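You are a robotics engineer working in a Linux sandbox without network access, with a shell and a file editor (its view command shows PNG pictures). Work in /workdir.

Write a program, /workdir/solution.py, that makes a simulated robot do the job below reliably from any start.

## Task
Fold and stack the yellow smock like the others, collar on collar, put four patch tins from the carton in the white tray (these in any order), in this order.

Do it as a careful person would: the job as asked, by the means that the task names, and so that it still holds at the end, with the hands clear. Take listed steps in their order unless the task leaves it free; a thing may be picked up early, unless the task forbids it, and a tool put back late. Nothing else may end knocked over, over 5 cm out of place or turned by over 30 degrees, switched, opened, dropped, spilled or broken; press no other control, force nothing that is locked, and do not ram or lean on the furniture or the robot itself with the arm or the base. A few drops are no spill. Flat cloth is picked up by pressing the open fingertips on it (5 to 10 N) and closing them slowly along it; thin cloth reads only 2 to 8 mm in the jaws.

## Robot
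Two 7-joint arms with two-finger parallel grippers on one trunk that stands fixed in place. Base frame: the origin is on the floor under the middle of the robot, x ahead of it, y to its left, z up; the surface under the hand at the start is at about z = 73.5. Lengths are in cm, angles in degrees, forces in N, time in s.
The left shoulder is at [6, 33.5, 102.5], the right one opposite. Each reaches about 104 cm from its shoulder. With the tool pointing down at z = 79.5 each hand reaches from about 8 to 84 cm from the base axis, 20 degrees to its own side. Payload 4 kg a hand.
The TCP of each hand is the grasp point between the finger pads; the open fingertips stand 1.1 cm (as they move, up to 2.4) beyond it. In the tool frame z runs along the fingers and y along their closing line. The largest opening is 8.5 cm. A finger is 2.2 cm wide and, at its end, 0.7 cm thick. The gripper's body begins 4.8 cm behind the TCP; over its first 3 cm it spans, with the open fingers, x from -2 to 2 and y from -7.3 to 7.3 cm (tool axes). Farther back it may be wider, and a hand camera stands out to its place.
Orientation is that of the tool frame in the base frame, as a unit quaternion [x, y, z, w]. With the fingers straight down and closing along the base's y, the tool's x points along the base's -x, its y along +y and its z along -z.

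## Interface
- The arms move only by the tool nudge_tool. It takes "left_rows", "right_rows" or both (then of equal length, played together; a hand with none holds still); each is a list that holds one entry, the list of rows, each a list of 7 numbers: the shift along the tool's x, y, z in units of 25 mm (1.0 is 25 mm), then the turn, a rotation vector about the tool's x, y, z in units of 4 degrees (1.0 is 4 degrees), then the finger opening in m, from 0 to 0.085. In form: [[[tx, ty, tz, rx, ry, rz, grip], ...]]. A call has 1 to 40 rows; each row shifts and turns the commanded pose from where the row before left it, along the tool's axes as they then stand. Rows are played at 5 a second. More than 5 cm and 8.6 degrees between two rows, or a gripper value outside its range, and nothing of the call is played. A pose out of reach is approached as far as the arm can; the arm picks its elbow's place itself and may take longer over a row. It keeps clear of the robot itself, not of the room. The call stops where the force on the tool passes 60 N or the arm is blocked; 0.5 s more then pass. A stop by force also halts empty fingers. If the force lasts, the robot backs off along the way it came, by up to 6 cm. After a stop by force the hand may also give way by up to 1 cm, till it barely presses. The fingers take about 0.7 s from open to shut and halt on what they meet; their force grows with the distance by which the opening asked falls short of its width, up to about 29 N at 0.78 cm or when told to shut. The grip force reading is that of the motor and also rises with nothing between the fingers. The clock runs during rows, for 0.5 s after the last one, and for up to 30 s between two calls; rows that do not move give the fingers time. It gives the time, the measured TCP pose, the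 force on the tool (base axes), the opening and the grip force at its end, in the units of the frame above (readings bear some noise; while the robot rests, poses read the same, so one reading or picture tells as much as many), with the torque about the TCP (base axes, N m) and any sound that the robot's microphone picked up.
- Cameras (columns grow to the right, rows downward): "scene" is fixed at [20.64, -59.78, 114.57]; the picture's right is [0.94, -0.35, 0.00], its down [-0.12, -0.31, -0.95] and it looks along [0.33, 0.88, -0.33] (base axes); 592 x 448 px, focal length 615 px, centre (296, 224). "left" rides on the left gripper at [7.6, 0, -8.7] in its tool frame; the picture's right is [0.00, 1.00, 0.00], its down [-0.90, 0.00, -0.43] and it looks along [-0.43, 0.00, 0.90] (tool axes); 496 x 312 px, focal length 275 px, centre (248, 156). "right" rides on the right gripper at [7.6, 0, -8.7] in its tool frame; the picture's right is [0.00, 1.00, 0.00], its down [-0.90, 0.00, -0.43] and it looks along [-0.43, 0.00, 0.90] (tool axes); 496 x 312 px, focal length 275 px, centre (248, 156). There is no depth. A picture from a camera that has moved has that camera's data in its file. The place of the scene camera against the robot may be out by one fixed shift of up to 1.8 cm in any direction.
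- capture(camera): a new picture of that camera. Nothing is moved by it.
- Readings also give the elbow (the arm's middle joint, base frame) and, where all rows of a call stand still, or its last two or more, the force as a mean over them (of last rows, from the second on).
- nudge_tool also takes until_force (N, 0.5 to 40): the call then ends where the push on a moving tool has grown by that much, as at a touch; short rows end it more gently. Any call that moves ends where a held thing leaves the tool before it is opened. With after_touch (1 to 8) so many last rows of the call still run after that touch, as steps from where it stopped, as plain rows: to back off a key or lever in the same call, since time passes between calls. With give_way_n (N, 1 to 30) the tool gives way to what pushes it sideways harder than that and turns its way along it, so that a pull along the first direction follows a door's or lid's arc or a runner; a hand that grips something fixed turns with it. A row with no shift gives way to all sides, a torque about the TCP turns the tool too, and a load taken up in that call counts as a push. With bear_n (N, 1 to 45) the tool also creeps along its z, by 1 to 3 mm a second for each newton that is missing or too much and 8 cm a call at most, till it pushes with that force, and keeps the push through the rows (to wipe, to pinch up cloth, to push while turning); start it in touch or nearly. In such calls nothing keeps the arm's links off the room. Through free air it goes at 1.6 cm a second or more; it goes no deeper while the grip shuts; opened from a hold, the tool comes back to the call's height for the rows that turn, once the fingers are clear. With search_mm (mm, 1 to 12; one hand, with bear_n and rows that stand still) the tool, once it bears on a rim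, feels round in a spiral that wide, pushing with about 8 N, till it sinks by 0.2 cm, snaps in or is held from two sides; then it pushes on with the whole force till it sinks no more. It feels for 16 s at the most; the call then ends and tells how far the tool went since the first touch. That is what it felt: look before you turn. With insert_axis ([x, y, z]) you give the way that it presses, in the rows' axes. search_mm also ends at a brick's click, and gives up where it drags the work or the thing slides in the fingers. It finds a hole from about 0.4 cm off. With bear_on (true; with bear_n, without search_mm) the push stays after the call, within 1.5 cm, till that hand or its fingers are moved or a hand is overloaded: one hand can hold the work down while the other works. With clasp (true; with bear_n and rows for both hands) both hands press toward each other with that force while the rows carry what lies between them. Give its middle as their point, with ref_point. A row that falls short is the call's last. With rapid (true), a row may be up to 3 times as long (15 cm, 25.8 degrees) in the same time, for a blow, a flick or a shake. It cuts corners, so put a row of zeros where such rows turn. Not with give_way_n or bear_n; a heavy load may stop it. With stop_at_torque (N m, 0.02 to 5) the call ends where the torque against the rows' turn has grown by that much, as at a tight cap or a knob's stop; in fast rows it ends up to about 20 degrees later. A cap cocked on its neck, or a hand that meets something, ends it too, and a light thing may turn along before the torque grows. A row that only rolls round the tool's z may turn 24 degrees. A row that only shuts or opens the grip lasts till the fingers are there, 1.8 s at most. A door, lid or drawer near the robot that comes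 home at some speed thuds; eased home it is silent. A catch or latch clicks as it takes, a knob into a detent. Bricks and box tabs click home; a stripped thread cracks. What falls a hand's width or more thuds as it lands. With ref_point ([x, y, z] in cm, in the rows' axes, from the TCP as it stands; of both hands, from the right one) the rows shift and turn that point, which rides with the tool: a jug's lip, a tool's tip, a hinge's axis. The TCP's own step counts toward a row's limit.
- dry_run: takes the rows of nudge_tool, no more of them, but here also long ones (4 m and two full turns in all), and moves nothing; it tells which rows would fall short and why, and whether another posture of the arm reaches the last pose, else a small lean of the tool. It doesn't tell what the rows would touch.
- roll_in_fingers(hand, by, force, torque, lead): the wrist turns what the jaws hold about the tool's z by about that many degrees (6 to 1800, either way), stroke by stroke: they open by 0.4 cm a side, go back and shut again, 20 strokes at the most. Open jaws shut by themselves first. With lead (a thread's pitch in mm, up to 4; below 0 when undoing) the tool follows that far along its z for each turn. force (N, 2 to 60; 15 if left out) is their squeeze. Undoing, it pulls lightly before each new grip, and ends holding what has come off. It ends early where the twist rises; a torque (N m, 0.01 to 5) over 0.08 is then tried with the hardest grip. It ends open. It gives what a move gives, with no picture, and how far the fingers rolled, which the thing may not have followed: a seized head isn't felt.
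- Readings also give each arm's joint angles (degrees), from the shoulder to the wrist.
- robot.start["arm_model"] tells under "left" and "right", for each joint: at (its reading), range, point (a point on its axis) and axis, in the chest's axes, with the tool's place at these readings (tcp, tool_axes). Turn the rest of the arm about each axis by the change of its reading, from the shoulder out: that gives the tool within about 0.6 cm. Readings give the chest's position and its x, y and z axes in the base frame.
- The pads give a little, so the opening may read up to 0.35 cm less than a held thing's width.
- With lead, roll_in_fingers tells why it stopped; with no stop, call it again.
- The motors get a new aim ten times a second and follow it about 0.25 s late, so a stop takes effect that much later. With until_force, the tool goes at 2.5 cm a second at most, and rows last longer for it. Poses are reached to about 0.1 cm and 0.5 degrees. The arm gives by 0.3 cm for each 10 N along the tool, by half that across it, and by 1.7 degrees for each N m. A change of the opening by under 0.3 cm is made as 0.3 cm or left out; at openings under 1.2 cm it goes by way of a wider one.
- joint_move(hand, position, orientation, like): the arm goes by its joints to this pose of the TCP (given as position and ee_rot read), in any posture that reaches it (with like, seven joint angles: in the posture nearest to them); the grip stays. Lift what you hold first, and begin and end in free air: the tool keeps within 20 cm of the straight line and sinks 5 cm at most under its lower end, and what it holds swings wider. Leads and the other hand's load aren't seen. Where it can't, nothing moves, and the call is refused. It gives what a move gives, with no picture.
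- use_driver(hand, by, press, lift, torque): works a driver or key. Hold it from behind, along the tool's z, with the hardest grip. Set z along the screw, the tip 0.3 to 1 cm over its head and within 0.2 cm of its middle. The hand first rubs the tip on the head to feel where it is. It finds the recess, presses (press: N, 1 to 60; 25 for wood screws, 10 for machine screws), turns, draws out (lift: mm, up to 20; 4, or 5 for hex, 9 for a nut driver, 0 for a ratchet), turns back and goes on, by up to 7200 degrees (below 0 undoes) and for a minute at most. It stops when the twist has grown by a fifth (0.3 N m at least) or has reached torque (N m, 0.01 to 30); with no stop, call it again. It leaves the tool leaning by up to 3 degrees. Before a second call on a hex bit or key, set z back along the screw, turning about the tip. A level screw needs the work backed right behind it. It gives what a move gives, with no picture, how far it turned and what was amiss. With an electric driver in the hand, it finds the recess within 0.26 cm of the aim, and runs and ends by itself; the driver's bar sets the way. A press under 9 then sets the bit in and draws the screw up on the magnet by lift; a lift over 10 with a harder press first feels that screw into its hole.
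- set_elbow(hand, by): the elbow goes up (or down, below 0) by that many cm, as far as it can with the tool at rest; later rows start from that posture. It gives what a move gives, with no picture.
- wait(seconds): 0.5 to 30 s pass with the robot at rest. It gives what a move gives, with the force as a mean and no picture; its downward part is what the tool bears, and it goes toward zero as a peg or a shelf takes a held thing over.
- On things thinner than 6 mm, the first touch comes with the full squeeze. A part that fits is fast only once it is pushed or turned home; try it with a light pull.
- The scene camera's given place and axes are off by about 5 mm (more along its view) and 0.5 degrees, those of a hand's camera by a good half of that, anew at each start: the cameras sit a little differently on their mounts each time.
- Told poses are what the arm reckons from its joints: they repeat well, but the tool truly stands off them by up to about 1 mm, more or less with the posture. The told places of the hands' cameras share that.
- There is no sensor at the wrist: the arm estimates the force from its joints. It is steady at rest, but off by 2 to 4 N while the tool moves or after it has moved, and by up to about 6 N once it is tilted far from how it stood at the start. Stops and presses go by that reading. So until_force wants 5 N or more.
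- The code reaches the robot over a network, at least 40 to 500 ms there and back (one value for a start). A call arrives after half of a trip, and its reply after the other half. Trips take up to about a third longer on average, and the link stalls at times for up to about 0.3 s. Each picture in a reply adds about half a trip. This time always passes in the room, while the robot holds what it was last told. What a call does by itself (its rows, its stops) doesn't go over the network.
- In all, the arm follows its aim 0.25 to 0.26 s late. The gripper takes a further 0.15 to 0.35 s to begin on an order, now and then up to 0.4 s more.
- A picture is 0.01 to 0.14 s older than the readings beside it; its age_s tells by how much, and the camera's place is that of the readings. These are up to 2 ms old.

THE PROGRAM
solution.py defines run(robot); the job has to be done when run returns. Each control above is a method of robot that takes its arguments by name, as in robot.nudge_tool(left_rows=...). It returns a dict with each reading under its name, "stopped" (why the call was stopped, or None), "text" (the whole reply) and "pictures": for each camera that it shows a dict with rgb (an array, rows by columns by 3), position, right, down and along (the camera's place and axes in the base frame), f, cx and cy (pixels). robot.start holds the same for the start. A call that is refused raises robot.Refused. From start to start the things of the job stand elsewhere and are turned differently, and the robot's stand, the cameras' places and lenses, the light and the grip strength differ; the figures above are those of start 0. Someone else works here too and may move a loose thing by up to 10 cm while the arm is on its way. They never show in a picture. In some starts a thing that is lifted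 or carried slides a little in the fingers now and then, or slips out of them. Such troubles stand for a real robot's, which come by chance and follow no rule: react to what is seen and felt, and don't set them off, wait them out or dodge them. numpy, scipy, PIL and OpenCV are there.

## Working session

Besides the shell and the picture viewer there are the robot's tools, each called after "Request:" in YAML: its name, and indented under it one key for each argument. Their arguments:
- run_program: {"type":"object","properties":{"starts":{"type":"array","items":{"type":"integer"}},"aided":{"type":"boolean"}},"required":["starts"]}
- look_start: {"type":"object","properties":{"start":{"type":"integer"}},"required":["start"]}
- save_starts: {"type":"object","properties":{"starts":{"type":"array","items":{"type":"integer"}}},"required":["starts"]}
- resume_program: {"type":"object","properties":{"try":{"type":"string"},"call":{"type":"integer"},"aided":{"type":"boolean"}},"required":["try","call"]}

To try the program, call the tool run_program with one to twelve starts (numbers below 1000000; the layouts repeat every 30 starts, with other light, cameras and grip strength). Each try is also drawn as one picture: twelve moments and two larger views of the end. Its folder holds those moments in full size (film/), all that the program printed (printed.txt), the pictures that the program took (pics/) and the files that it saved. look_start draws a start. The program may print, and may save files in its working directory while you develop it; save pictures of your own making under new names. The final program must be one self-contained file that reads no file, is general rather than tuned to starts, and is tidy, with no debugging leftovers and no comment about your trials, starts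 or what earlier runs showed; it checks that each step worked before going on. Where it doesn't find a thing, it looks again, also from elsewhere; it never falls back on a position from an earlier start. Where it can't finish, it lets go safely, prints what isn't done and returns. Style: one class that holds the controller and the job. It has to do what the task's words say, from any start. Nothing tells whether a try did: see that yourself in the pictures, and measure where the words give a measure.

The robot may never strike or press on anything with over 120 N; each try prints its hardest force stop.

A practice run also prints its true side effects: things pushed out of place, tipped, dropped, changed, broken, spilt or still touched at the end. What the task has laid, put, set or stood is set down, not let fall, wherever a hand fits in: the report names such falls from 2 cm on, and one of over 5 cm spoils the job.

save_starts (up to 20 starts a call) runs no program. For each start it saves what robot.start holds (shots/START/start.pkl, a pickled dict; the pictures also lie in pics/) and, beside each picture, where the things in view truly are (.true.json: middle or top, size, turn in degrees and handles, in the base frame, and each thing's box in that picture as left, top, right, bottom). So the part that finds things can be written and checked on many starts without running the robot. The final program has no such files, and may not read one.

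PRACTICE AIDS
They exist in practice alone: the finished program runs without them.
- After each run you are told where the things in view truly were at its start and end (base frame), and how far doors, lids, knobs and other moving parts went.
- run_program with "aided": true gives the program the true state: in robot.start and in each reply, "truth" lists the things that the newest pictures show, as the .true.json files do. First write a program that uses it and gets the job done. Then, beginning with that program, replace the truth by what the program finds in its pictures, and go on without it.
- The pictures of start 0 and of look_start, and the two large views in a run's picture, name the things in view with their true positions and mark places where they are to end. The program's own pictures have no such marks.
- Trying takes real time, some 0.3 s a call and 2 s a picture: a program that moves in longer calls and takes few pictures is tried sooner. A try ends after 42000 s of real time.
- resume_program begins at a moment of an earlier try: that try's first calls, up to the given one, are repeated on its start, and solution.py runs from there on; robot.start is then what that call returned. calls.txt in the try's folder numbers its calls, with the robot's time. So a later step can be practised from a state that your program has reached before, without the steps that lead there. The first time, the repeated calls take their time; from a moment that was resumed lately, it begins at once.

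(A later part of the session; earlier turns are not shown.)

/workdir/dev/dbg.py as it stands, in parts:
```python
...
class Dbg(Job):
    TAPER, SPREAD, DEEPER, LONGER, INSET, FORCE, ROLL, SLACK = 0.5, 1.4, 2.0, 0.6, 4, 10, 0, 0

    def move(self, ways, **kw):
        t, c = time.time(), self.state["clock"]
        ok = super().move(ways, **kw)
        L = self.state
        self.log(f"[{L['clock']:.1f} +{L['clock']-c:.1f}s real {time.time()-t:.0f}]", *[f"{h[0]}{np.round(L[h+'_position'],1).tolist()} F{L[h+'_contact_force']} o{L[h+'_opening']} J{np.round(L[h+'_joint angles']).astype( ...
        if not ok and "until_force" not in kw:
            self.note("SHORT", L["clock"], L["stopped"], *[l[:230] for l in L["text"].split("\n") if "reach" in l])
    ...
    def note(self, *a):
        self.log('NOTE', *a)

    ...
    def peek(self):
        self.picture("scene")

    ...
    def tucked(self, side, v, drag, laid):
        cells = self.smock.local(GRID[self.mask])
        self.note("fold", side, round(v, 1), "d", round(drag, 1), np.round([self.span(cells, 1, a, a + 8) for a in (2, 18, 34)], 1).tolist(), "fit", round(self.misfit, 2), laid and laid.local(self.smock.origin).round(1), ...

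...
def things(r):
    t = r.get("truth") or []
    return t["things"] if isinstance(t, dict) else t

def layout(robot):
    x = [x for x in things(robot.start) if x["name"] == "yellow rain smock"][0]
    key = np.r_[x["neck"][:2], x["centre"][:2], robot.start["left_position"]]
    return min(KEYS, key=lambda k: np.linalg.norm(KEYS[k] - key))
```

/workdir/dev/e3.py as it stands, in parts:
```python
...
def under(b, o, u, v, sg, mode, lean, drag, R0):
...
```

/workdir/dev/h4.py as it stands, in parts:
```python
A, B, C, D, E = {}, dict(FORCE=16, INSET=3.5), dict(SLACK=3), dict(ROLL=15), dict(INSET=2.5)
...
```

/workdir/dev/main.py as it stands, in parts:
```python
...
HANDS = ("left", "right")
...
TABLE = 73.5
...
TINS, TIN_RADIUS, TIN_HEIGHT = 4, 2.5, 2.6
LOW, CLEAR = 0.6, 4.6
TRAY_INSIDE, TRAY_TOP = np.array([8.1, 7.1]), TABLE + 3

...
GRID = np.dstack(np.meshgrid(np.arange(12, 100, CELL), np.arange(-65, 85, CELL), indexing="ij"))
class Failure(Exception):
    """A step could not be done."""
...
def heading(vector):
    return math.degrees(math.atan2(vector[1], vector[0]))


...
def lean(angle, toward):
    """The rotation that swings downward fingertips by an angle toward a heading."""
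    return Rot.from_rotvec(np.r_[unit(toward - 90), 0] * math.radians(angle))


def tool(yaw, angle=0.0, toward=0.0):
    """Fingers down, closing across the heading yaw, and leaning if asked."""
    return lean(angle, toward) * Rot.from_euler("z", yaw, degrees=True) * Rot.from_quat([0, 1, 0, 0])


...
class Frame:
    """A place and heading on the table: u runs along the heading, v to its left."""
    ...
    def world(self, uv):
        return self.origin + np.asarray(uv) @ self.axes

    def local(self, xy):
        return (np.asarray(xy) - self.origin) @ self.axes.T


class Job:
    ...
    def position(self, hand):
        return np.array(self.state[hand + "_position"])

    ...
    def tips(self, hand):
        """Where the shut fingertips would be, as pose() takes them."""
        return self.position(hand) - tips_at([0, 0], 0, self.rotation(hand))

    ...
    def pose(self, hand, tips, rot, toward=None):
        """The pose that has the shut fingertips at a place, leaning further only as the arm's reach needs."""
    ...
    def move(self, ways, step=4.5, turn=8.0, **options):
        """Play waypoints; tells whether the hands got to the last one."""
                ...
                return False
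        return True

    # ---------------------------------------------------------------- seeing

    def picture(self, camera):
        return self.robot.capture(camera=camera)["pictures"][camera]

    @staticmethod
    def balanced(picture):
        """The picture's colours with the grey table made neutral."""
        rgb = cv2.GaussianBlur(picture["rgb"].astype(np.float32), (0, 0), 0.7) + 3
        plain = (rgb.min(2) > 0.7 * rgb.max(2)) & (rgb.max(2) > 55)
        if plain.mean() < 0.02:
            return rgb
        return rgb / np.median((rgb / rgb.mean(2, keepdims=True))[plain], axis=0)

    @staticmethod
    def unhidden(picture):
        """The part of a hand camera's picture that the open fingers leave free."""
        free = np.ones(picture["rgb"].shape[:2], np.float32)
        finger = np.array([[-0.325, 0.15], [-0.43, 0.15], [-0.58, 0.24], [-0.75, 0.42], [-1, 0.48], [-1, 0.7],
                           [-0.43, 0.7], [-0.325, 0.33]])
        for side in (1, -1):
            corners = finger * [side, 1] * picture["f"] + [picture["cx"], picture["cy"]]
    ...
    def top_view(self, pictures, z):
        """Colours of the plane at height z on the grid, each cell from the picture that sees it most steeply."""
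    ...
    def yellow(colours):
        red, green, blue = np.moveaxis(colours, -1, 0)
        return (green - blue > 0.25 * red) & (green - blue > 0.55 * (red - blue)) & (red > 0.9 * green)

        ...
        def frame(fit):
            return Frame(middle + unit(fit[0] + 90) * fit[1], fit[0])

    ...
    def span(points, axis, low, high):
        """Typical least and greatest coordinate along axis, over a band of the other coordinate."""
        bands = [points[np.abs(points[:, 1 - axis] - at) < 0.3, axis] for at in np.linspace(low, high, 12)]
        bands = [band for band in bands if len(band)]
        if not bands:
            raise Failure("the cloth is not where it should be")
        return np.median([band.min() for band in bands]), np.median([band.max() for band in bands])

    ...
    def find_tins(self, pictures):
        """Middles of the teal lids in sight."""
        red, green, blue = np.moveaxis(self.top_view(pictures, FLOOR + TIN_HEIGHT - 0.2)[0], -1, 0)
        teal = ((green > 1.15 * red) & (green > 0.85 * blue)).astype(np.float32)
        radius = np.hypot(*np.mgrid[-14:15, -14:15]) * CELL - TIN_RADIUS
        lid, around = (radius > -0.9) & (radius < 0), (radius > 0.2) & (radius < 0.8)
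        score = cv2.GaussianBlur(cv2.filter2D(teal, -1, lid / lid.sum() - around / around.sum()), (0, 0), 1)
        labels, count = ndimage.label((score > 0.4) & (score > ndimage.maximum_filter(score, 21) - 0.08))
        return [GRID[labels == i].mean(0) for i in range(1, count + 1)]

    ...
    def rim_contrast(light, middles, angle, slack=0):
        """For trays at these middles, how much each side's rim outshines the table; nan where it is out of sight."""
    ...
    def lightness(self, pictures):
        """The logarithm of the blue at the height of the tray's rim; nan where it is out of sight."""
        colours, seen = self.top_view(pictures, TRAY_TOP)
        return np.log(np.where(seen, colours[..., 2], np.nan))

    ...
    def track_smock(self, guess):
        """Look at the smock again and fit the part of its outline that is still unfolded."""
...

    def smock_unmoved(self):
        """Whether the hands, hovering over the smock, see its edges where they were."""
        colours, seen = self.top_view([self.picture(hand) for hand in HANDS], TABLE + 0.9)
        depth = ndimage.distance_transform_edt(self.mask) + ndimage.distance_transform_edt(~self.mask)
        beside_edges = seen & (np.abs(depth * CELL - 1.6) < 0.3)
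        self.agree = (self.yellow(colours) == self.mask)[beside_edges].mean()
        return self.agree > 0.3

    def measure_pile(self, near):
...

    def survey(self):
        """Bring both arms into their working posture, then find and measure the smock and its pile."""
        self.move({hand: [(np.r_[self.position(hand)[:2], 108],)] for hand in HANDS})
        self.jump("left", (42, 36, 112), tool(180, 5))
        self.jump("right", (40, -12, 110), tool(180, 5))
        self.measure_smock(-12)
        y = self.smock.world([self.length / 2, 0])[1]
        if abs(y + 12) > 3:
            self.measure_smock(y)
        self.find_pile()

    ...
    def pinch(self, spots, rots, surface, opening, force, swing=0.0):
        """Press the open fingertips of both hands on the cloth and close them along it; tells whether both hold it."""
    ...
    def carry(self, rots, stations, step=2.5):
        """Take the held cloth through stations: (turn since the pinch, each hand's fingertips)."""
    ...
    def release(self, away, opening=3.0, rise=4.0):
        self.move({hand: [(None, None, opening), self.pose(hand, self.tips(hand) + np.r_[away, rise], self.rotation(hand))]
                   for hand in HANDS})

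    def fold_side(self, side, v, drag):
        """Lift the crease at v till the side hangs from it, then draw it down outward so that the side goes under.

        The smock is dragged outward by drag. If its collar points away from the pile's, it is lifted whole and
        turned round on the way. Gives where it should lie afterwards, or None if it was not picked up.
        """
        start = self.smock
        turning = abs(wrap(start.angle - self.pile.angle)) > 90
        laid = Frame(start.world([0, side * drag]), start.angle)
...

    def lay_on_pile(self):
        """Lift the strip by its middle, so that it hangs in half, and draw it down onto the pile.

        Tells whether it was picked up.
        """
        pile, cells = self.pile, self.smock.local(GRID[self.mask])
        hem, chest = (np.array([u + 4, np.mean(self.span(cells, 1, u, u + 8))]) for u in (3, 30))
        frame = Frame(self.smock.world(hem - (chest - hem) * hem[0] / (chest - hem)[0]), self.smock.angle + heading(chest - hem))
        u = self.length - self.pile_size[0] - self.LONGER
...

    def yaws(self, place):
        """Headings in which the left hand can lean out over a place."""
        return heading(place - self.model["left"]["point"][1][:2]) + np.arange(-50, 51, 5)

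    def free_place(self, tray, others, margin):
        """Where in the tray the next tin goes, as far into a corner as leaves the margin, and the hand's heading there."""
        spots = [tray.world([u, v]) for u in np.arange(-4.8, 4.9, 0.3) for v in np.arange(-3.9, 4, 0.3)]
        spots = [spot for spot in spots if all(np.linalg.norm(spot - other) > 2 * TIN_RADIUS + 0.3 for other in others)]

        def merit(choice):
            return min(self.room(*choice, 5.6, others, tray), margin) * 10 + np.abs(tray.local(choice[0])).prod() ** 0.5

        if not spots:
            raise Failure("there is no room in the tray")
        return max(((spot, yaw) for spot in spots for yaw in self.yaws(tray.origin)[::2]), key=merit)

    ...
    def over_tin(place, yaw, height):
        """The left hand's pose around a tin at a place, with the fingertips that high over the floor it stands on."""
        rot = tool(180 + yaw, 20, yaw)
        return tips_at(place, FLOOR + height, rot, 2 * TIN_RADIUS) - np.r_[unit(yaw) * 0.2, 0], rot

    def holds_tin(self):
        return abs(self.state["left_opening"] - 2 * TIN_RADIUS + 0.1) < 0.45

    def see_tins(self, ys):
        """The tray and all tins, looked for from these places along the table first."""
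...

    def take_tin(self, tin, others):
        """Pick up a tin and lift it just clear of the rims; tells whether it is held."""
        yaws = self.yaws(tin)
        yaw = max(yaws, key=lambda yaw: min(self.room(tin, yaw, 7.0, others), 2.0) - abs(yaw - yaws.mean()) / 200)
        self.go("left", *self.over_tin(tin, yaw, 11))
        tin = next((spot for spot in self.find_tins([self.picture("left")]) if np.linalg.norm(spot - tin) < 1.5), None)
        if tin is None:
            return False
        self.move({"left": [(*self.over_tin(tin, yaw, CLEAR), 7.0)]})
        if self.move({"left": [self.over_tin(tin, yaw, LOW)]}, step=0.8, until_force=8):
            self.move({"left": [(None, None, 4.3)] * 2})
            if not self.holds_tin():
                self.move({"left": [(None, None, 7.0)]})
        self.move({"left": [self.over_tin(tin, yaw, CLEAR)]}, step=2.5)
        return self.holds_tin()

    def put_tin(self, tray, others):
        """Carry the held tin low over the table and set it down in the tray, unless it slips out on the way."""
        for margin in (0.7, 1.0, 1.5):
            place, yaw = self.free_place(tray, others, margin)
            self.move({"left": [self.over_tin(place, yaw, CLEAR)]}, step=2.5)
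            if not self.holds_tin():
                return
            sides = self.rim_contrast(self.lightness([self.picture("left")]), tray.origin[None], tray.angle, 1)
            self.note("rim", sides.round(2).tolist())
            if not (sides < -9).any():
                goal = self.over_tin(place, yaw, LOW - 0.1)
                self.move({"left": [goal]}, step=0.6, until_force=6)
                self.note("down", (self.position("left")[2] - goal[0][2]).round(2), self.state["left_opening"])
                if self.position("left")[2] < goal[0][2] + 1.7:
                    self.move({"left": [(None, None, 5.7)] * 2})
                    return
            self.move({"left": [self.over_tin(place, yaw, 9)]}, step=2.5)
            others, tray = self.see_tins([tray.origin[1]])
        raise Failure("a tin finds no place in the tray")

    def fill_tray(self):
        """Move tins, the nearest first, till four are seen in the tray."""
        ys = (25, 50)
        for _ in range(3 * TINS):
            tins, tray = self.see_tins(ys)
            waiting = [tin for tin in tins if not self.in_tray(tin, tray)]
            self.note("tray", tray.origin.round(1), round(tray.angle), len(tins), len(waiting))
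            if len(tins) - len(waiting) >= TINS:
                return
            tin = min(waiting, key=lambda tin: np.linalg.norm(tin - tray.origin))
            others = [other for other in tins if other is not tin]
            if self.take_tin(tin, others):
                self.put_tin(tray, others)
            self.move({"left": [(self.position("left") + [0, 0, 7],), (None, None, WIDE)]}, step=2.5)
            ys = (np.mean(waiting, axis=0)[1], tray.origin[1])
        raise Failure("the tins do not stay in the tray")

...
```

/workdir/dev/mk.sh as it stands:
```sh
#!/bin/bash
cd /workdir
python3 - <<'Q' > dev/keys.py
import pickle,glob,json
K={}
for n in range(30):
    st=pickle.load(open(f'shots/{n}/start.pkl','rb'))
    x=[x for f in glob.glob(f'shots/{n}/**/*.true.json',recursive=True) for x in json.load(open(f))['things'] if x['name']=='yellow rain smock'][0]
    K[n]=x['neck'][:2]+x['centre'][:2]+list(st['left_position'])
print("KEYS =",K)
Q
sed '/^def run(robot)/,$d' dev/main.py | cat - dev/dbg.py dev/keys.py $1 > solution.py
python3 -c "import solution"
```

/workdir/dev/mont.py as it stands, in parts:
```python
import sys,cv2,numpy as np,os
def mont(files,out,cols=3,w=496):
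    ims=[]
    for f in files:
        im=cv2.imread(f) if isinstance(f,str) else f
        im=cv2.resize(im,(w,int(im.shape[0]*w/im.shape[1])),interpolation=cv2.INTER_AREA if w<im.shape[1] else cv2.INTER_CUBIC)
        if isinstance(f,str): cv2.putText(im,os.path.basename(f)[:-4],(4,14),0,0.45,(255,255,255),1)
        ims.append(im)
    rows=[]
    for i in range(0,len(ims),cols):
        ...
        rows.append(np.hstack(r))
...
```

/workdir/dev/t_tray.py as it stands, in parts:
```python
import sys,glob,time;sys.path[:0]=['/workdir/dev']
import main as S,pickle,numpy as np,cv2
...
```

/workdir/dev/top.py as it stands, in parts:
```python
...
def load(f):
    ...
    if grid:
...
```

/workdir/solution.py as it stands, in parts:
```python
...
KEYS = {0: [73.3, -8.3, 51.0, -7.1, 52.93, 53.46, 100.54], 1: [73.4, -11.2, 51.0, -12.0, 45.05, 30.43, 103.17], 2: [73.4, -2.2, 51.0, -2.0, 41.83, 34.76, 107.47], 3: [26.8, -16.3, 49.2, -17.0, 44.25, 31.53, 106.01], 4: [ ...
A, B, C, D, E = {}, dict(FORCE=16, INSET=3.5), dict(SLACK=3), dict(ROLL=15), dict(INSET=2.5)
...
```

View /workdir/view/m.png

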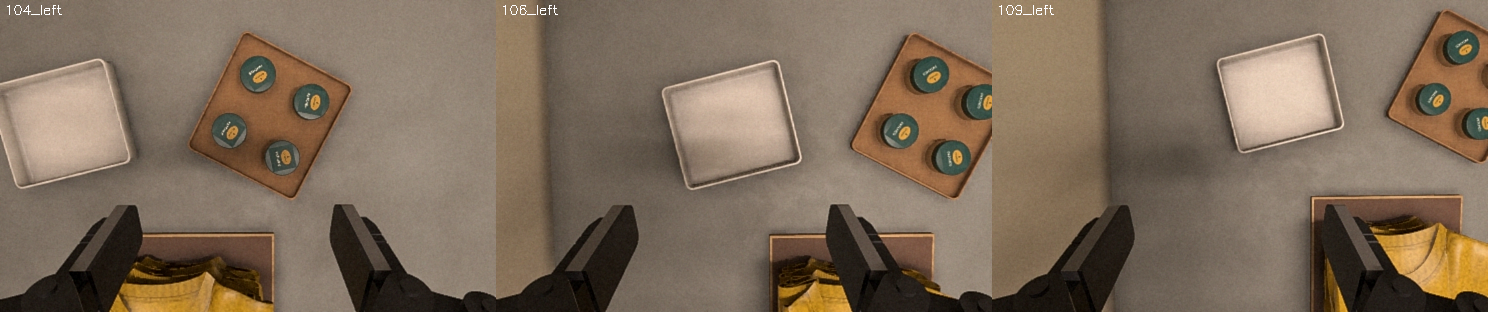

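```bash
cd /workdir; awk '/^\[19[0-9]|^\[2[0-8][0-9]|NOTE/' runs/011_start47/log.txt | sed -n '/^\[20[0-9]/,/down 0.5/p' | sed 's/ J\[.*\]//' | cut -c1-120; awk '$2>200 && $2<285 && /capture/' runs/011_start47/calls.txt | tr '\n' ';'
```

```text
[204.5 +4.7s real 13] l[75.2, 28.3, 87.4] F[-0.7, -1.5, 1.6] o8.53 
[207.0 +2.5s real 6] l[74.8, 28.4, 80.8] F[-1.8, 0.6, 0.6] o7.05 
[209.2 +2.2s real 8] l[74.9, 28.3, 76.8] F[-1.3, -0.8, -0.2] o7.05 
[211.3 +2.1s real 8] l[74.9, 28.3, 76.8] F[-1.5, -0.6, -0.3] o4.97 
[212.3 +1.0s real 4] l[74.9, 28.3, 80.9] F[-1.4, -0.9, -0.4] o4.97 
[214.3 +2.0s real 9] l[67.5, 37.8, 80.8] F[-1.9, -0.6, -0.2] o4.29 
NOTE SHORT 214.3 stopped in row 6 (left hand): the held thing left the tool; the commanded pose is now the measured one
[216.3 +2.0s real 6] l[67.5, 37.8, 87.8] F[-1.1, -0.2, -1.5] o8.53 
[217.9 +1.6s real 4] l[64.2, 48.8, 104.2] F[-2.0, 0.4, 0.2] o8.53 
[220.0 +2.1s real 7] l[64.0, 21.7, 104.3] F[-2.0, -0.8, -1.0] o8.53 
NOTE tray [66.5 48.7] 104 4 3
[224.8 +4.8s real 13] l[70.2, 34.4, 87.2] F[-0.8, 0.7, 0.4] o8.53 
[226.2 +1.4s real 4] l[70.0, 34.3, 80.9] F[-0.1, 0.1, -0.5] o6.99 
[228.4 +2.2s real 8] l[70.0, 34.3, 76.8] F[-0.2, 0.0, 0.6] o6.99 
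[229.8 +1.4s real 6] l[70.0, 34.4, 77.0] F[-0.4, -0.2, 2.6] o5.4 
[231.1 +1.3s real 5] l[70.0, 34.3, 76.8] F[-0.1, -2.2, 0.8] o7.07 
[232.0 +0.9s real 2] l[70.0, 34.2, 80.8] F[-0.8, 0.6, 0.1] o7.07 
[233.8 +1.8s real 5] l[70.0, 34.3, 87.9] F[-1.2, -0.2, 0.9] o8.53 
[235.4 +1.6s real 4] l[64.0, 23.9, 104.2] F[-1.1, 1.2, -0.6] o8.53 
[237.4 +2.0s real 6] l[64.2, 48.7, 104.1] F[-1.2, -0.4, 1.2] o8.53 
NOTE tray [66.4 48.7] 104 4 3
[242.1 +4.7s real 11] l[70.4, 35.0, 87.2] F[-0.1, -0.9, -1.0] o8.53 
[243.8 +1.7s real 4] l[70.2, 34.5, 80.8] F[-1.2, -0.7, -0.8] o7.05 
[246.0 +2.2s real 6] l[70.2, 34.6, 76.8] F[-0.5, -0.4, 0.7] o7.05 
[247.4 +1.4s real 4] l[70.3, 34.7, 77.1] F[-2.7, 0.3, 2.6] o5.37 
[248.6 +1.2s real 3] l[70.3, 34.7, 76.9] F[-2.4, 0.2, -0.6] o6.99 
[249.6 +1.0s real 3] l[70.2, 34.6, 80.8] F[-0.9, -0.7, -0.9] o6.99 
[251.4 +1.8s real 5] l[70.2, 34.6, 87.8] F[-0.5, -0.1, -2.7] o8.53 
[253.0 +1.6s real 5] l[64.0, 24.0, 104.2] F[-1.8, -0.7, -0.3] o8.53 
[255.0 +2.0s real 7] l[64.2, 48.7, 104.2] F[-0.9, -1.3, 0.2] o8.53 
NOTE tray [66.4 48.7] 104 4 3
[259.8 +4.8s real 15] l[70.6, 35.2, 87.2] F[-1.1, 0.3, -1.0] o8.53 
[261.5 +1.7s real 4] l[70.3, 34.9, 80.9] F[-1.7, 0.4, -0.1] o6.99 
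[263.7 +2.2s real 6] l[70.3, 34.9, 76.8] F[-1.7, -0.5, -0.5] o6.99 
[265.3 +1.6s real 6] l[70.4, 35.0, 77.1] F[-1.7, -0.5, 2.6] o5.32 
[266.3 +1.0s real 4] l[70.2, 35.0, 80.5] F[-2.5, -0.5, -1.5] o5.32 
[268.4 +2.1s real 8] l[62.6, 44.4, 80.9] F[-0.4, -0.7, 0.4] o5.32 
NOTE rim [[0.48, 0.48, -0.12, nan]]
[271.2 +2.8s real 12] l[62.5, 44.6, 77.2] F[-0.9, -1.0, 1.2] o5.29 
NOTE down 0.5 5.29
104 204.6 s capture;112 218.0 s capture;114 220.1 s capture;116 224.9 s capture;124 235.5 s capture;126 237.5 s capture;128 242.1 s capture;136 253.1 s capture;138 255.1 s capture;140 259.9 s capture;146 268.5 s capture;151 276.9 s capture;153 279.8 s capture;155 284.9 s capture;
```

```bash
cd /workdir; ls runs/011_start47/pics/*left.png | tail -16 | xargs -n1 basename | tr '\n' ' '; python3 - <<'P'
import glob,sys;sys.path.insert(0,'dev')
from mont import mont
F=sorted(glob.glob('runs/011_start47/pics/*left.png'))
import json
G=[f for f in F if json.load(open(f[:-4]+'.json'))['position'][2]<101]
mont([G[1],G[3],G[6],G[7],G[9],G[11]],'view/m.png',3,496)
P
```

```text
153_left.png 156_left.png 164_left.png 167_left.png 169_left.png 175_left.png 181_left.png 183_left.png 186_left.png 192_left.png 198_left.png 200_left.png 202_left.png 209_left.png 214_left.png 216_left.png 
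```

View /workdir/view/m.png

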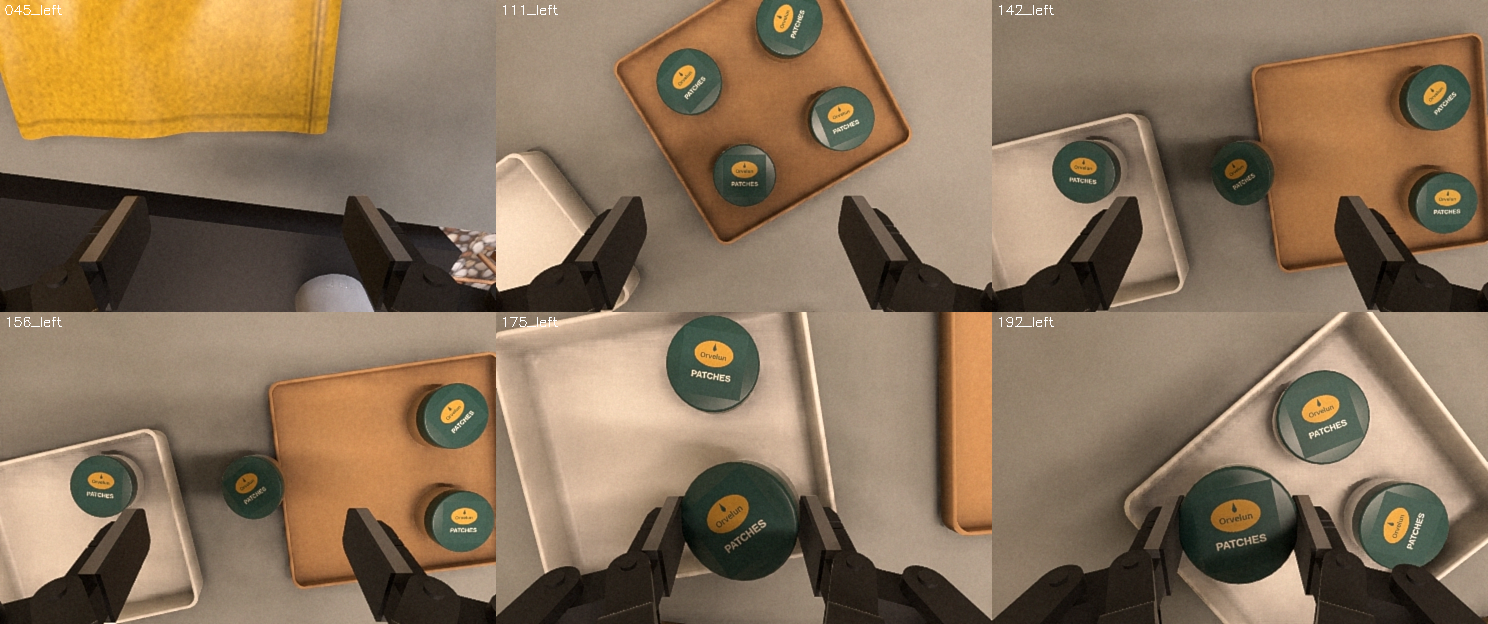

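```bash
cd /workdir; cat > dev/folds.py <<'P'
# folds.py RUN K starts : top views after fold K (1,2) and the peek before laying
import sys,glob,os;sys.path[:0]=['/workdir/dev']
import main as S,pickle,numpy as np,cv2
from top import load
from mont import mont
class R: start=pickle.load(open('shots/4/start.pkl','rb'))
j=S.Job(R);run,k=sys.argv[1],int(sys.argv[2]);A=[]
for s in sys.argv[3:]:
    F=sorted(glob.glob(f'runs/{run}_start{s}/pics/*.png'));sc=[f for f in F if 'scene' in f][k]
    P=[load(f) for f in F if f>sc and 'right' in f][:2]
    c,_=j.top_view(P,74.3);y=int((P[0]['position'][1]+65)*4)
    im=np.clip(c[20:290,max(0,y-135):max(0,y-135)+270][::-1,::-1,::-1]*1.2,0,255).astype('u1').copy();cv2.putText(im,s,(4,14),0,.5,(255,255,255))
    A.append(np.vstack([im,cv2.resize(cv2.imread(sc)[100:,50:550],(270,188),interpolation=cv2.INTER_AREA)]))
mont(A,'view/m.png',min(len(A),6),270 if len(A)>4 else 360)
P
python3 dev/folds.py 011 1 40 47 35 36
```

```text
(no output)
```

View /workdir/view/m.png

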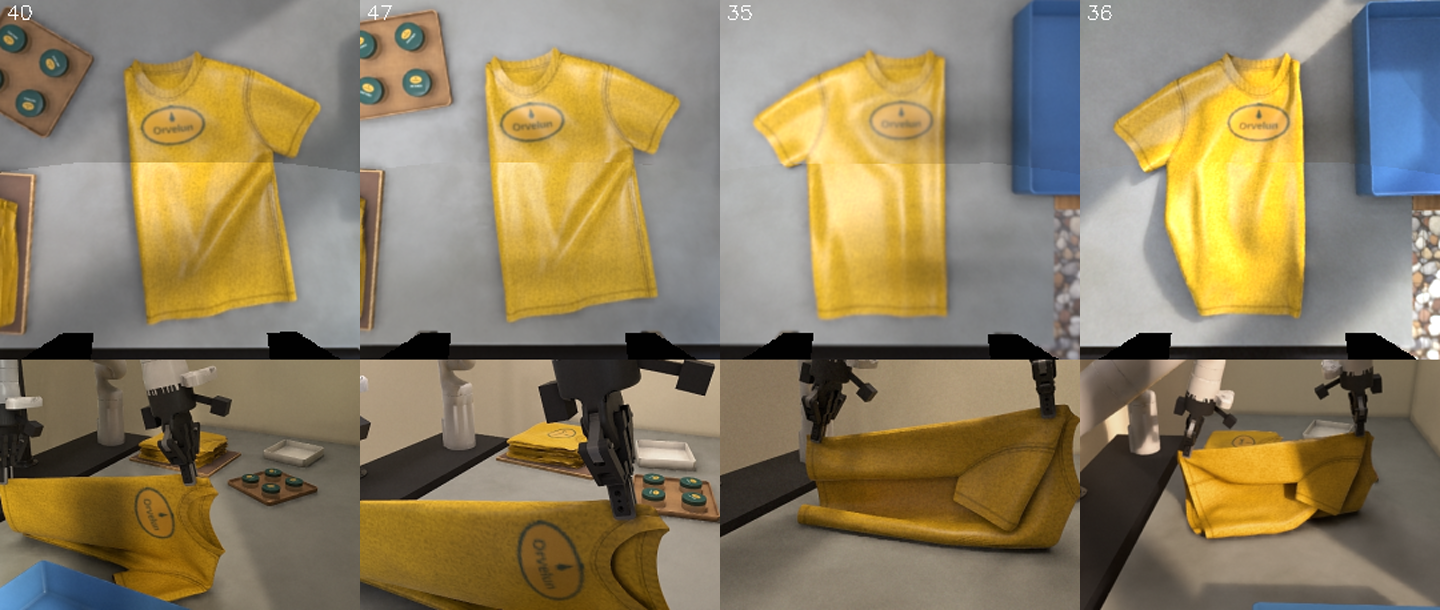

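```bash
cd /workdir; cat > /tmp/v.py <<'P'
import sys,glob,time;sys.path[:0]=['/workdir/dev']
import main as S,pickle,numpy as np,cv2
from scipy import ndimage
from top import load
class R: start=pickle.load(open(f'shots/4/start.pkl','rb'))
j=S.Job(R)
radius=np.hypot(*np.mgrid[-14:15,-14:15])*.25-2.5
def sc(t,inner=-.9):
    lid,around=(radius>inner)&(radius<0),(radius>.2)&(radius<.8)
    return cv2.GaussianBlur(cv2.filter2D(t.astype('f4'),-1,lid/lid.sum()-around/around.sum()),(0,0),1)
res={k:([],[]) for k in'abcd'}
for d in sorted(glob.glob('runs/01[01]_*')):
    for f in sorted(glob.glob(d+'/pics/*left.png'))[8:]:
        p=load(f)
        if p['position'][0]<58 or p['position'][2]<93:continue
        c,seen=j.top_view([p],76.3);r,g,b=np.moveaxis(c,-1,0);full=ndimage.binary_erosion(seen,iterations=13)
        ok=g>.85*b
        M=dict(a=sc((g>1.15*r)&ok),b=sc(np.clip((g/r-1.03)/.12,0,1)*ok),c=sc(np.clip((g/r-1.03)/.12,0,1)*ok,-1.5),d=sc(np.clip((g/r-1.05)/.2,0,1)*ok,-1.5))
        ref=M['c'];pk=(ref==ndimage.maximum_filter(ref,17))&(ref>.3)
        near=ndimage.binary_dilation(pk,iterations=5);far=~ndimage.binary_dilation(pk,iterations=18)
        for k,m in M.items():
            res[k][0].extend((round(float(m[i-2:i+3,l-2:l+3].max()),2),f[5:]) for i,l in zip(*np.nonzero(pk&full)));res[k][1].append((round(float(m[far&full].max()),2),f[5:]))
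for k,(t,n) in res.items():print(k,len(t),[x[0] for x in sorted(t)[:10]],sorted(t)[0][1],[x[0] for x in sorted(n)[-6:]],sorted(n)[-1][1])
P
python3 /tmp/v.py
```

```text
a 761 [0.36, 0.39, 0.43, 0.43, 0.45, 0.45, 0.46, 0.46, 0.46, 0.47] 011_start34/pics/104_left.png [0.13, 0.13, 0.13, 0.14, 0.16, 0.16] 011_start45/pics/176_left.png
b 761 [0.55, 0.57, 0.6, 0.6, 0.62, 0.62, 0.62, 0.62, 0.62, 0.63] 011_start34/pics/111_left.png [0.13, 0.13, 0.13, 0.14, 0.16, 0.16] 011_start45/pics/176_left.png
c 761 [0.62, 0.62, 0.65, 0.65, 0.65, 0.66, 0.66, 0.66, 0.66, 0.66] 011_start34/pics/104_left.png [0.1, 0.1, 0.1, 0.13, 0.13, 0.14] 011_start45/pics/176_left.png
d 761 [0.44, 0.46, 0.5, 0.5, 0.52, 0.52, 0.52, 0.52, 0.53, 0.53] 011_start34/pics/104_left.png [0.1, 0.1, 0.1, 0.12, 0.12, 0.12] 011_start45/pics/176_left.png
```

```bash
cd /workdir; cp dev/main.py dev/main_011.py; python3 - <<'P'
s=open('dev/main.py').read()
def rep(a,b):
    global s
    assert s.count(a)==1,(s.count(a),a)
    s=s.replace(a,b)
rep('''        teal = ((green > 1.15 * red) & (green > 0.85 * blue)).astype(np.float32)
''','''        teal = np.clip((green / red - 1.03) / 0.12, 0, 1) * (green > 0.85 * blue)
''')
rep("(radius > -0.9) & (radius < 0)","(radius > -1.5) & (radius < 0)")
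rep("(score > 0.4) & (score > ndimage.maximum_filter(score, 21) - 0.08)","(score > 0.35) & (score > ndimage.maximum_filter(score, 21) - 0.08)")
rep('''        self.agree = (self.yellow(colours) == self.mask)[beside_edges].mean()
        return self.agree > 0.3
''','''        return (self.yellow(colours) == self.mask)[beside_edges].mean() > 0.88
''')
a=s.index("    def fold_side(self");b=s.index("    def lay_on_pile(self")
s=s[:a]+'''    def fold_side(self, side, v, drags):
        """Lift the crease at v till the side hangs from it, then draw it down outward so that the side goes under.

        The left hand takes the crease at the hem and the right one at the shoulder; drags tells how far outward
        each of them ends. A smock whose collar points at the robot is lifted whole and turned round on the way.
        Gives where the smock should lie afterwards, or None if it was not picked up.
        """
        start = base = self.smock
        turning = abs(start.angle) > 90
        if turning:
            base = Frame([25.5, max(-33, start.world([self.length / 2, 0])[1] - 20) + v + drags.mean()], 0)
        shoulder = self.span(self.body, 0, side * v - 0.5, side * v + 0.5)[1]
        ends = np.array([[2.5, side * (v + self.TAPER / 2)], [shoulder - 2.8, side * (v - self.TAPER / 2)]])
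        spots = dict(zip(HANDS, start.world(ends)))
        far = max(HANDS, key=lambda hand: spots[hand][0])
        ahead = heading(spots[far] - start.world(ends.mean(0)))
        rots = {"left": tool(180 + start.angle), "right": tool(180 + ahead)}
        rots[far] = lean(15, ahead) * rots[far]
        rots = {hand: self.pose(hand, np.r_[spots[hand], TABLE], rots[hand], ahead)[1] for hand in HANDS}

        def station(frame, outward, heights):
            places = frame.world(ends + np.outer(np.broadcast_to(outward, 2), [0, side]))
            return frame.angle - start.angle, dict(zip(HANDS, np.c_[places, TABLE + np.broadcast_to(heights, 2)]))

        sleeve, hem, pulls = self.sleeve - v, self.hem - v, np.maximum(drags, 2.5)
        lifted = station(base, -sleeve - 7 + np.array([3 * turning, 0]), [hem + 4.5, sleeve + 1.5])
        lay = [station(base, drags - pulls + 4 - sleeve, [hem + 1.5, sleeve - 3]),
               station(base, drags - pulls / 2 - 4, [5.5, 8]),
               station(base, drags - 2, [2.6, 3.3]), station(base, drags, 0.9)]
        rightmost = min(tips["right"][1] for _, tips in [lifted] + lay)
        if not self.pinch(spots, rots, TABLE + 0.2, 4.0, 7, float(np.clip(-2 * (rightmost + 6), 0, 32))):
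            return None
        way = [station(start, -1, 3)]
        if turning:
            middle, hang = ends.mean(0), self.sleeve + v
            first = np.array([45, start.world(middle - [0, side * 12])[1]])
            last = np.array([43, base.world(middle - [0, side * hang])[1]])
            for part in np.linspace(0, 1, 9):
                turned = Frame([0, 0], start.angle + -start.angle % 360 * part)
                way.append(station(Frame(first + (last - first) * part - turned.world(middle), turned.angle), 0, hang + 2.5))
            self.carry(rots, way, 4)
            way = [station(base, -inward * hang, [height * hang - 6.5, height * hang])
                   for inward, height in ((0.82, 0.9), (0.55, 0.72), (0.42, 0.6))]
        self.carry(rots, way + [lifted], 3)
        self.peek()
        self.carry(rots, lay)
        self.release(side * base.axes[1] * 2)
        return Frame(base.world([0, side * (drags.mean() + 1)]), base.angle)

    def tuck(self, side, v, drags):
        """Fold one side under at v, again if some of it still shows; gives its edge at the hem and the shoulder."""
        self.shape = self.shape[side * self.shape[:, 1] < v - 2]
        for _ in range(3):
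            laid = self.fold_side(side, v, drags)
            self.track_smock(laid or self.smock)
            cells = self.smock.local(GRID[self.mask]) * [1, side]
            edges = np.array([self.span(cells, 1, u, u + 8)[1] for u in range(2, 35, 8)])
            self.tucked(side, v, drags, laid)
            if laid and edges.max() < v + 2.5:
                return edges[[0, -1]]
            drags = np.minimum(drags, 2) if laid else drags
        raise Failure("a side of the smock does not stay folded")

    def fold(self):
        """Fold both sides under, to a strip a little narrower than the pile, as its ends widen when it hangs.

        The second fold rolls the first one outward, by half its drag and at the shoulder by 2 cm more. So the
        first is made deeper, and the drags of the second bring its edge to where it belongs.
        """
        self.survey()
        half = (self.pile_size[1] - self.SPREAD) / 2
        side, drag = (-1, 4.0) if abs(self.smock.angle) > 90 else (1, 6.5)
        edges = self.tuck(side, half - self.DEEPER, np.full(2, drag))
        drags = 2 * (half + np.array([0.2, -0.4]) - edges - [0.3, 2.0])
        self.tuck(-side, half + 0.1, np.clip(drags, [0, -2], [5, 3]))

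'''+s[b:]
a=s.index("    @staticmethod\n    def room(");b=s.index("    def yaws(self")
s=s[:a]+'''    @staticmethod
    def room(middle, yaw, opening, others, tray):
        """The least gap that the fingers around a tin keep from other tins and from the tray's walls."""
        corners = Frame(middle, yaw).world([[u, side * (opening / 2 + out)] for u in (-1.7, 0, 1.1)
                                            for side in (1, -1) for out in (0, 1.1)])
        walls = np.abs((np.abs(tray.local(corners)) - TRAY_INSIDE - 0.2).max(1)).min() - 0.2
        return min([walls] + [np.linalg.norm(corners - other, axis=1).min() - TIN_RADIUS for other in others])

'''+s[b:]
a=s.index("        spots = [tray.world([u, v])");b=s.index("    @staticmethod\n    def over_tin")
s=s[:a]+'''        def gap(spot):
            return min([(TRAY_INSIDE - np.abs(tray.local(spot))).min() - TIN_RADIUS]
                       + [np.linalg.norm(spot - other) - 2 * TIN_RADIUS for other in others])

        def merit(choice):
            return (min(gap(choice[0]), self.room(*choice, 5.6, others, tray), margin) * 10
                    + np.abs(tray.local(choice[0])).prod() ** 0.5)

        spots = [tray.world([u, v]) for u in np.arange(-4.8, 4.9, 0.3) for v in np.arange(-3.9, 4, 0.3)]
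        choices = [(spot, yaw) for spot in spots if gap(spot) > 0.3 for yaw in self.yaws(tray.origin)[::2]]
        if not choices:
            raise Failure("there is no room in the tray")
        return max(choices, key=merit)

'''+s[b:]
rep("        return abs(self.state[\"left_opening\"] - 2 * TIN_RADIUS + 0.1) < 0.45\n",
    "        return 2 * TIN_RADIUS - 0.5 < self.state[\"left_opening\"] < 2 * TIN_RADIUS + 0.7 and self.grip[\"left\"] == SQUEEZE\n")
s=s.replace("(None, None, 4.3)","(None, None, SQUEEZE)")
rep("LOW, CLEAR = 0.6, 4.6\n","LOW, CLEAR, SQUEEZE = 0.6, 4.6, 4.3\n")
rep("def take_tin(self, tin, others):","def take_tin(self, tin, others, tray):")
rep("self.room(tin, yaw, 7.0, others)","self.room(tin, yaw, 7.0, others, tray)")
rep("self.take_tin(tin, others)","self.take_tin(tin, others, tray)")
a=s.index("    def put_tin(self");b=s.index("    def fill_tray(self")
s=s[:a]+'''    def tray_unmoved(self, tray):
        """Whether the left hand, just over the tray, sees the rim where it was; one side may show its outer wall."""
        sides = self.rim_contrast(self.lightness([self.picture("left")]), tray.origin[None], tray.angle, 1)
        self.note("rim", sides.round(2).tolist())
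        return (sides > 0.2).sum() >= max(1, min(2, np.isfinite(sides).sum()))

    def put_tin(self, tray, others):
        """Carry the held tin low over the table and set it down in the tray, unless it slips out on the way."""
        confirmed = False
        for margin in (0.7, 0.8, 1.1, 1.5):
            place, yaw = self.free_place(tray, others, margin)
            self.move({"left": [self.over_tin(place, yaw, CLEAR)]}, step=2.5)
            if not self.holds_tin():
                return
            if confirmed or self.tray_unmoved(tray):
                goal = self.over_tin(place, yaw, LOW - 0.1)
                self.move({"left": [goal]}, step=0.6, until_force=6)
                self.note("down", (self.position("left")[2] - goal[0][2]).round(2), self.state["left_opening"])
                if self.position("left")[2] < goal[0][2] + 1.7:
                    self.move({"left": [(None, None, max(5.7, self.state["left_opening"] + 0.6))] * 2})
                    return
            self.move({"left": [self.over_tin(place, yaw, 9)]}, step=2.5)
            before, (others, tray) = tray, self.see_tins([tray.origin[1], tray.origin[1] - 22])
            confirmed = np.linalg.norm(tray.origin - before.origin) < 0.7
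        raise Failure("a tin finds no place in the tray")

'''+s[b:]
open('dev/main.py','w').write(s)
d=open('dev/dbg.py').read()
a=d.index("    def smock_unmoved");b=d.index("    def survey")
d=d[:a]+'''    def smock_unmoved(self):
        r = super().smock_unmoved()
        if not r:
            self.note("MOVED")
        return r

'''+d[b:]
d=d.replace('round(drag, 1)','drag.round(1).tolist()').replace("0.5, 1.4, 2.0, 0.6, 4, 10, 0, 0","0.5, 1.4, 2.0, 0.9, 4, 10, 0, 0")
d=d[:d.index("def layout")]+'''def layout(robot):
    T = things(robot.start)
    x = [x for x in T if x["name"] == "yellow rain smock"][0]
    p = max((x for x in T if x["name"] == "folded rain smock"), key=lambda x: x["centre"][2])
    key = np.r_[x["neck"][:2], x["centre"][:2], p["centre"][:2]]
    return min(KEYS, key=lambda k: np.linalg.norm(KEYS[k] - key))
'''
open('dev/dbg.py','w').write(d)
m=open('dev/mk.sh').read()
m=m.replace("K[n]=x['neck'][:2]+x['centre'][:2]+list(st['left_position'])","p=max([x for f in glob.glob(f'shots/{n}/**/*.true.json',recursive=True) for x in json.load(open(f))['things'] if x['name']=='folded rain smock'],key=lambda x:x['centre'][2])\n    K[n]=x['neck'][:2]+x['centre'][:2]+p['centre'][:2]")
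open('dev/mk.sh','w').write(m)
P
cat > dev/h5.py <<'P'
A, B, C = {}, dict(SLACK=3), dict(SLACK=5)
VAR = {18: A, 7: A, 6: A, 9: A, 26: B, 2: B, 5: B, 11: B, 16: C, 13: C, 14: C, 19: C}
def run(robot):
    j = Dbg(robot)
    n = layout(robot)
    j.__dict__.update(VAR.get(n, {}))
    j.note("layout", n, VAR.get(n))
    j.run()
P
bash dev/mk.sh dev/h5.py; python3 dev/t_replay.py 010 12 "dict(SLACK=5)" 2>&1 | cut -c1-220 | grep -v "^rim\|^down"; python3 dev/t_replay.py 010 22 2>&1 | cut -c1-220 | grep -v "^rim\|^down"; python3 - <<'P'
import sys;sys.path.insert(0,'/workdir')
import solution as S,numpy as np
K=np.array(list(S.KEYS.values()));D=np.linalg.norm(K[:,None]-K,axis=2)+np.eye(30)*99;print(np.sort(D.min(1))[:6],K[18],K[7])
P
```

```text
pile [26.1 24.5] -8 [24.8 22.2] 80.4
fold 1 8.4 d [6.5, 6.5] [[-17.9, 8.8], [-18.2, 8.7], [-26.7, 8.5]] fit 0.13 [0.4 0.7] TRUE None
fold -1 10.5 d [2.9, -1.1] [[-10.8, 11.0], [-10.7, 11.3], [-11.0, 11.1]] fit 0.18 [-0.  -2.8] TRUE None
held [0.4, 0.4]
packet u -1.2 25.4 v [[-10.8, 11.6], [-10.8, 11.9], [-10.8, 12.5]] max -10.9 12.6 off 1.6 TRUE None
tray [71.1 40.5] 98 4 4
tray [71.1 40.5] 98 4 3
tray [71.2 40.6] 98 4 2
tray [71.1 40.6] 98 4 1
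tray [71.1 40.6] 98 4 0
[] 0
pile [26.5 29.7] 8 [24.9 22.3] 80.4
fold -1 8.4 d [4.0, 4.0] [[-8.7, 18.0], [-8.6, 18.1], [-9.0, 26.7]] fit 0.13 [ 0.1 -0.3] TRUE None
fold 1 10.5 d [3.3, -2.0] [[-11.0, 11.2], [-11.9, 10.8], [-12.6, 11.0]] fit 0.16 [0.1 4.1] TRUE None
held [0.4, 0.4]
packet u -1.4 25.2 v [[-12.1, 11.0], [-12.5, 11.5], [-13.1, 12.4]] max -13.2 12.5 off 2.1 TRUE None
tray [72.9 55.2] 117 4 4
tray [72.8 55.2] 117 4 3
tray [72.8 55.1] 116 4 2
tray [72.9 55.2] 116 4 1
tray [72.9 55.2] 117 4 0
[] 0
[0.57445626 0.57445626 0.98994949 0.98994949 1.27279221 1.27279221] [ 73.3 -20.5  51.  -21.9  39.6  20.4] [ 73.3 -15.5  51.  -16.9  38.2  28.5]
```

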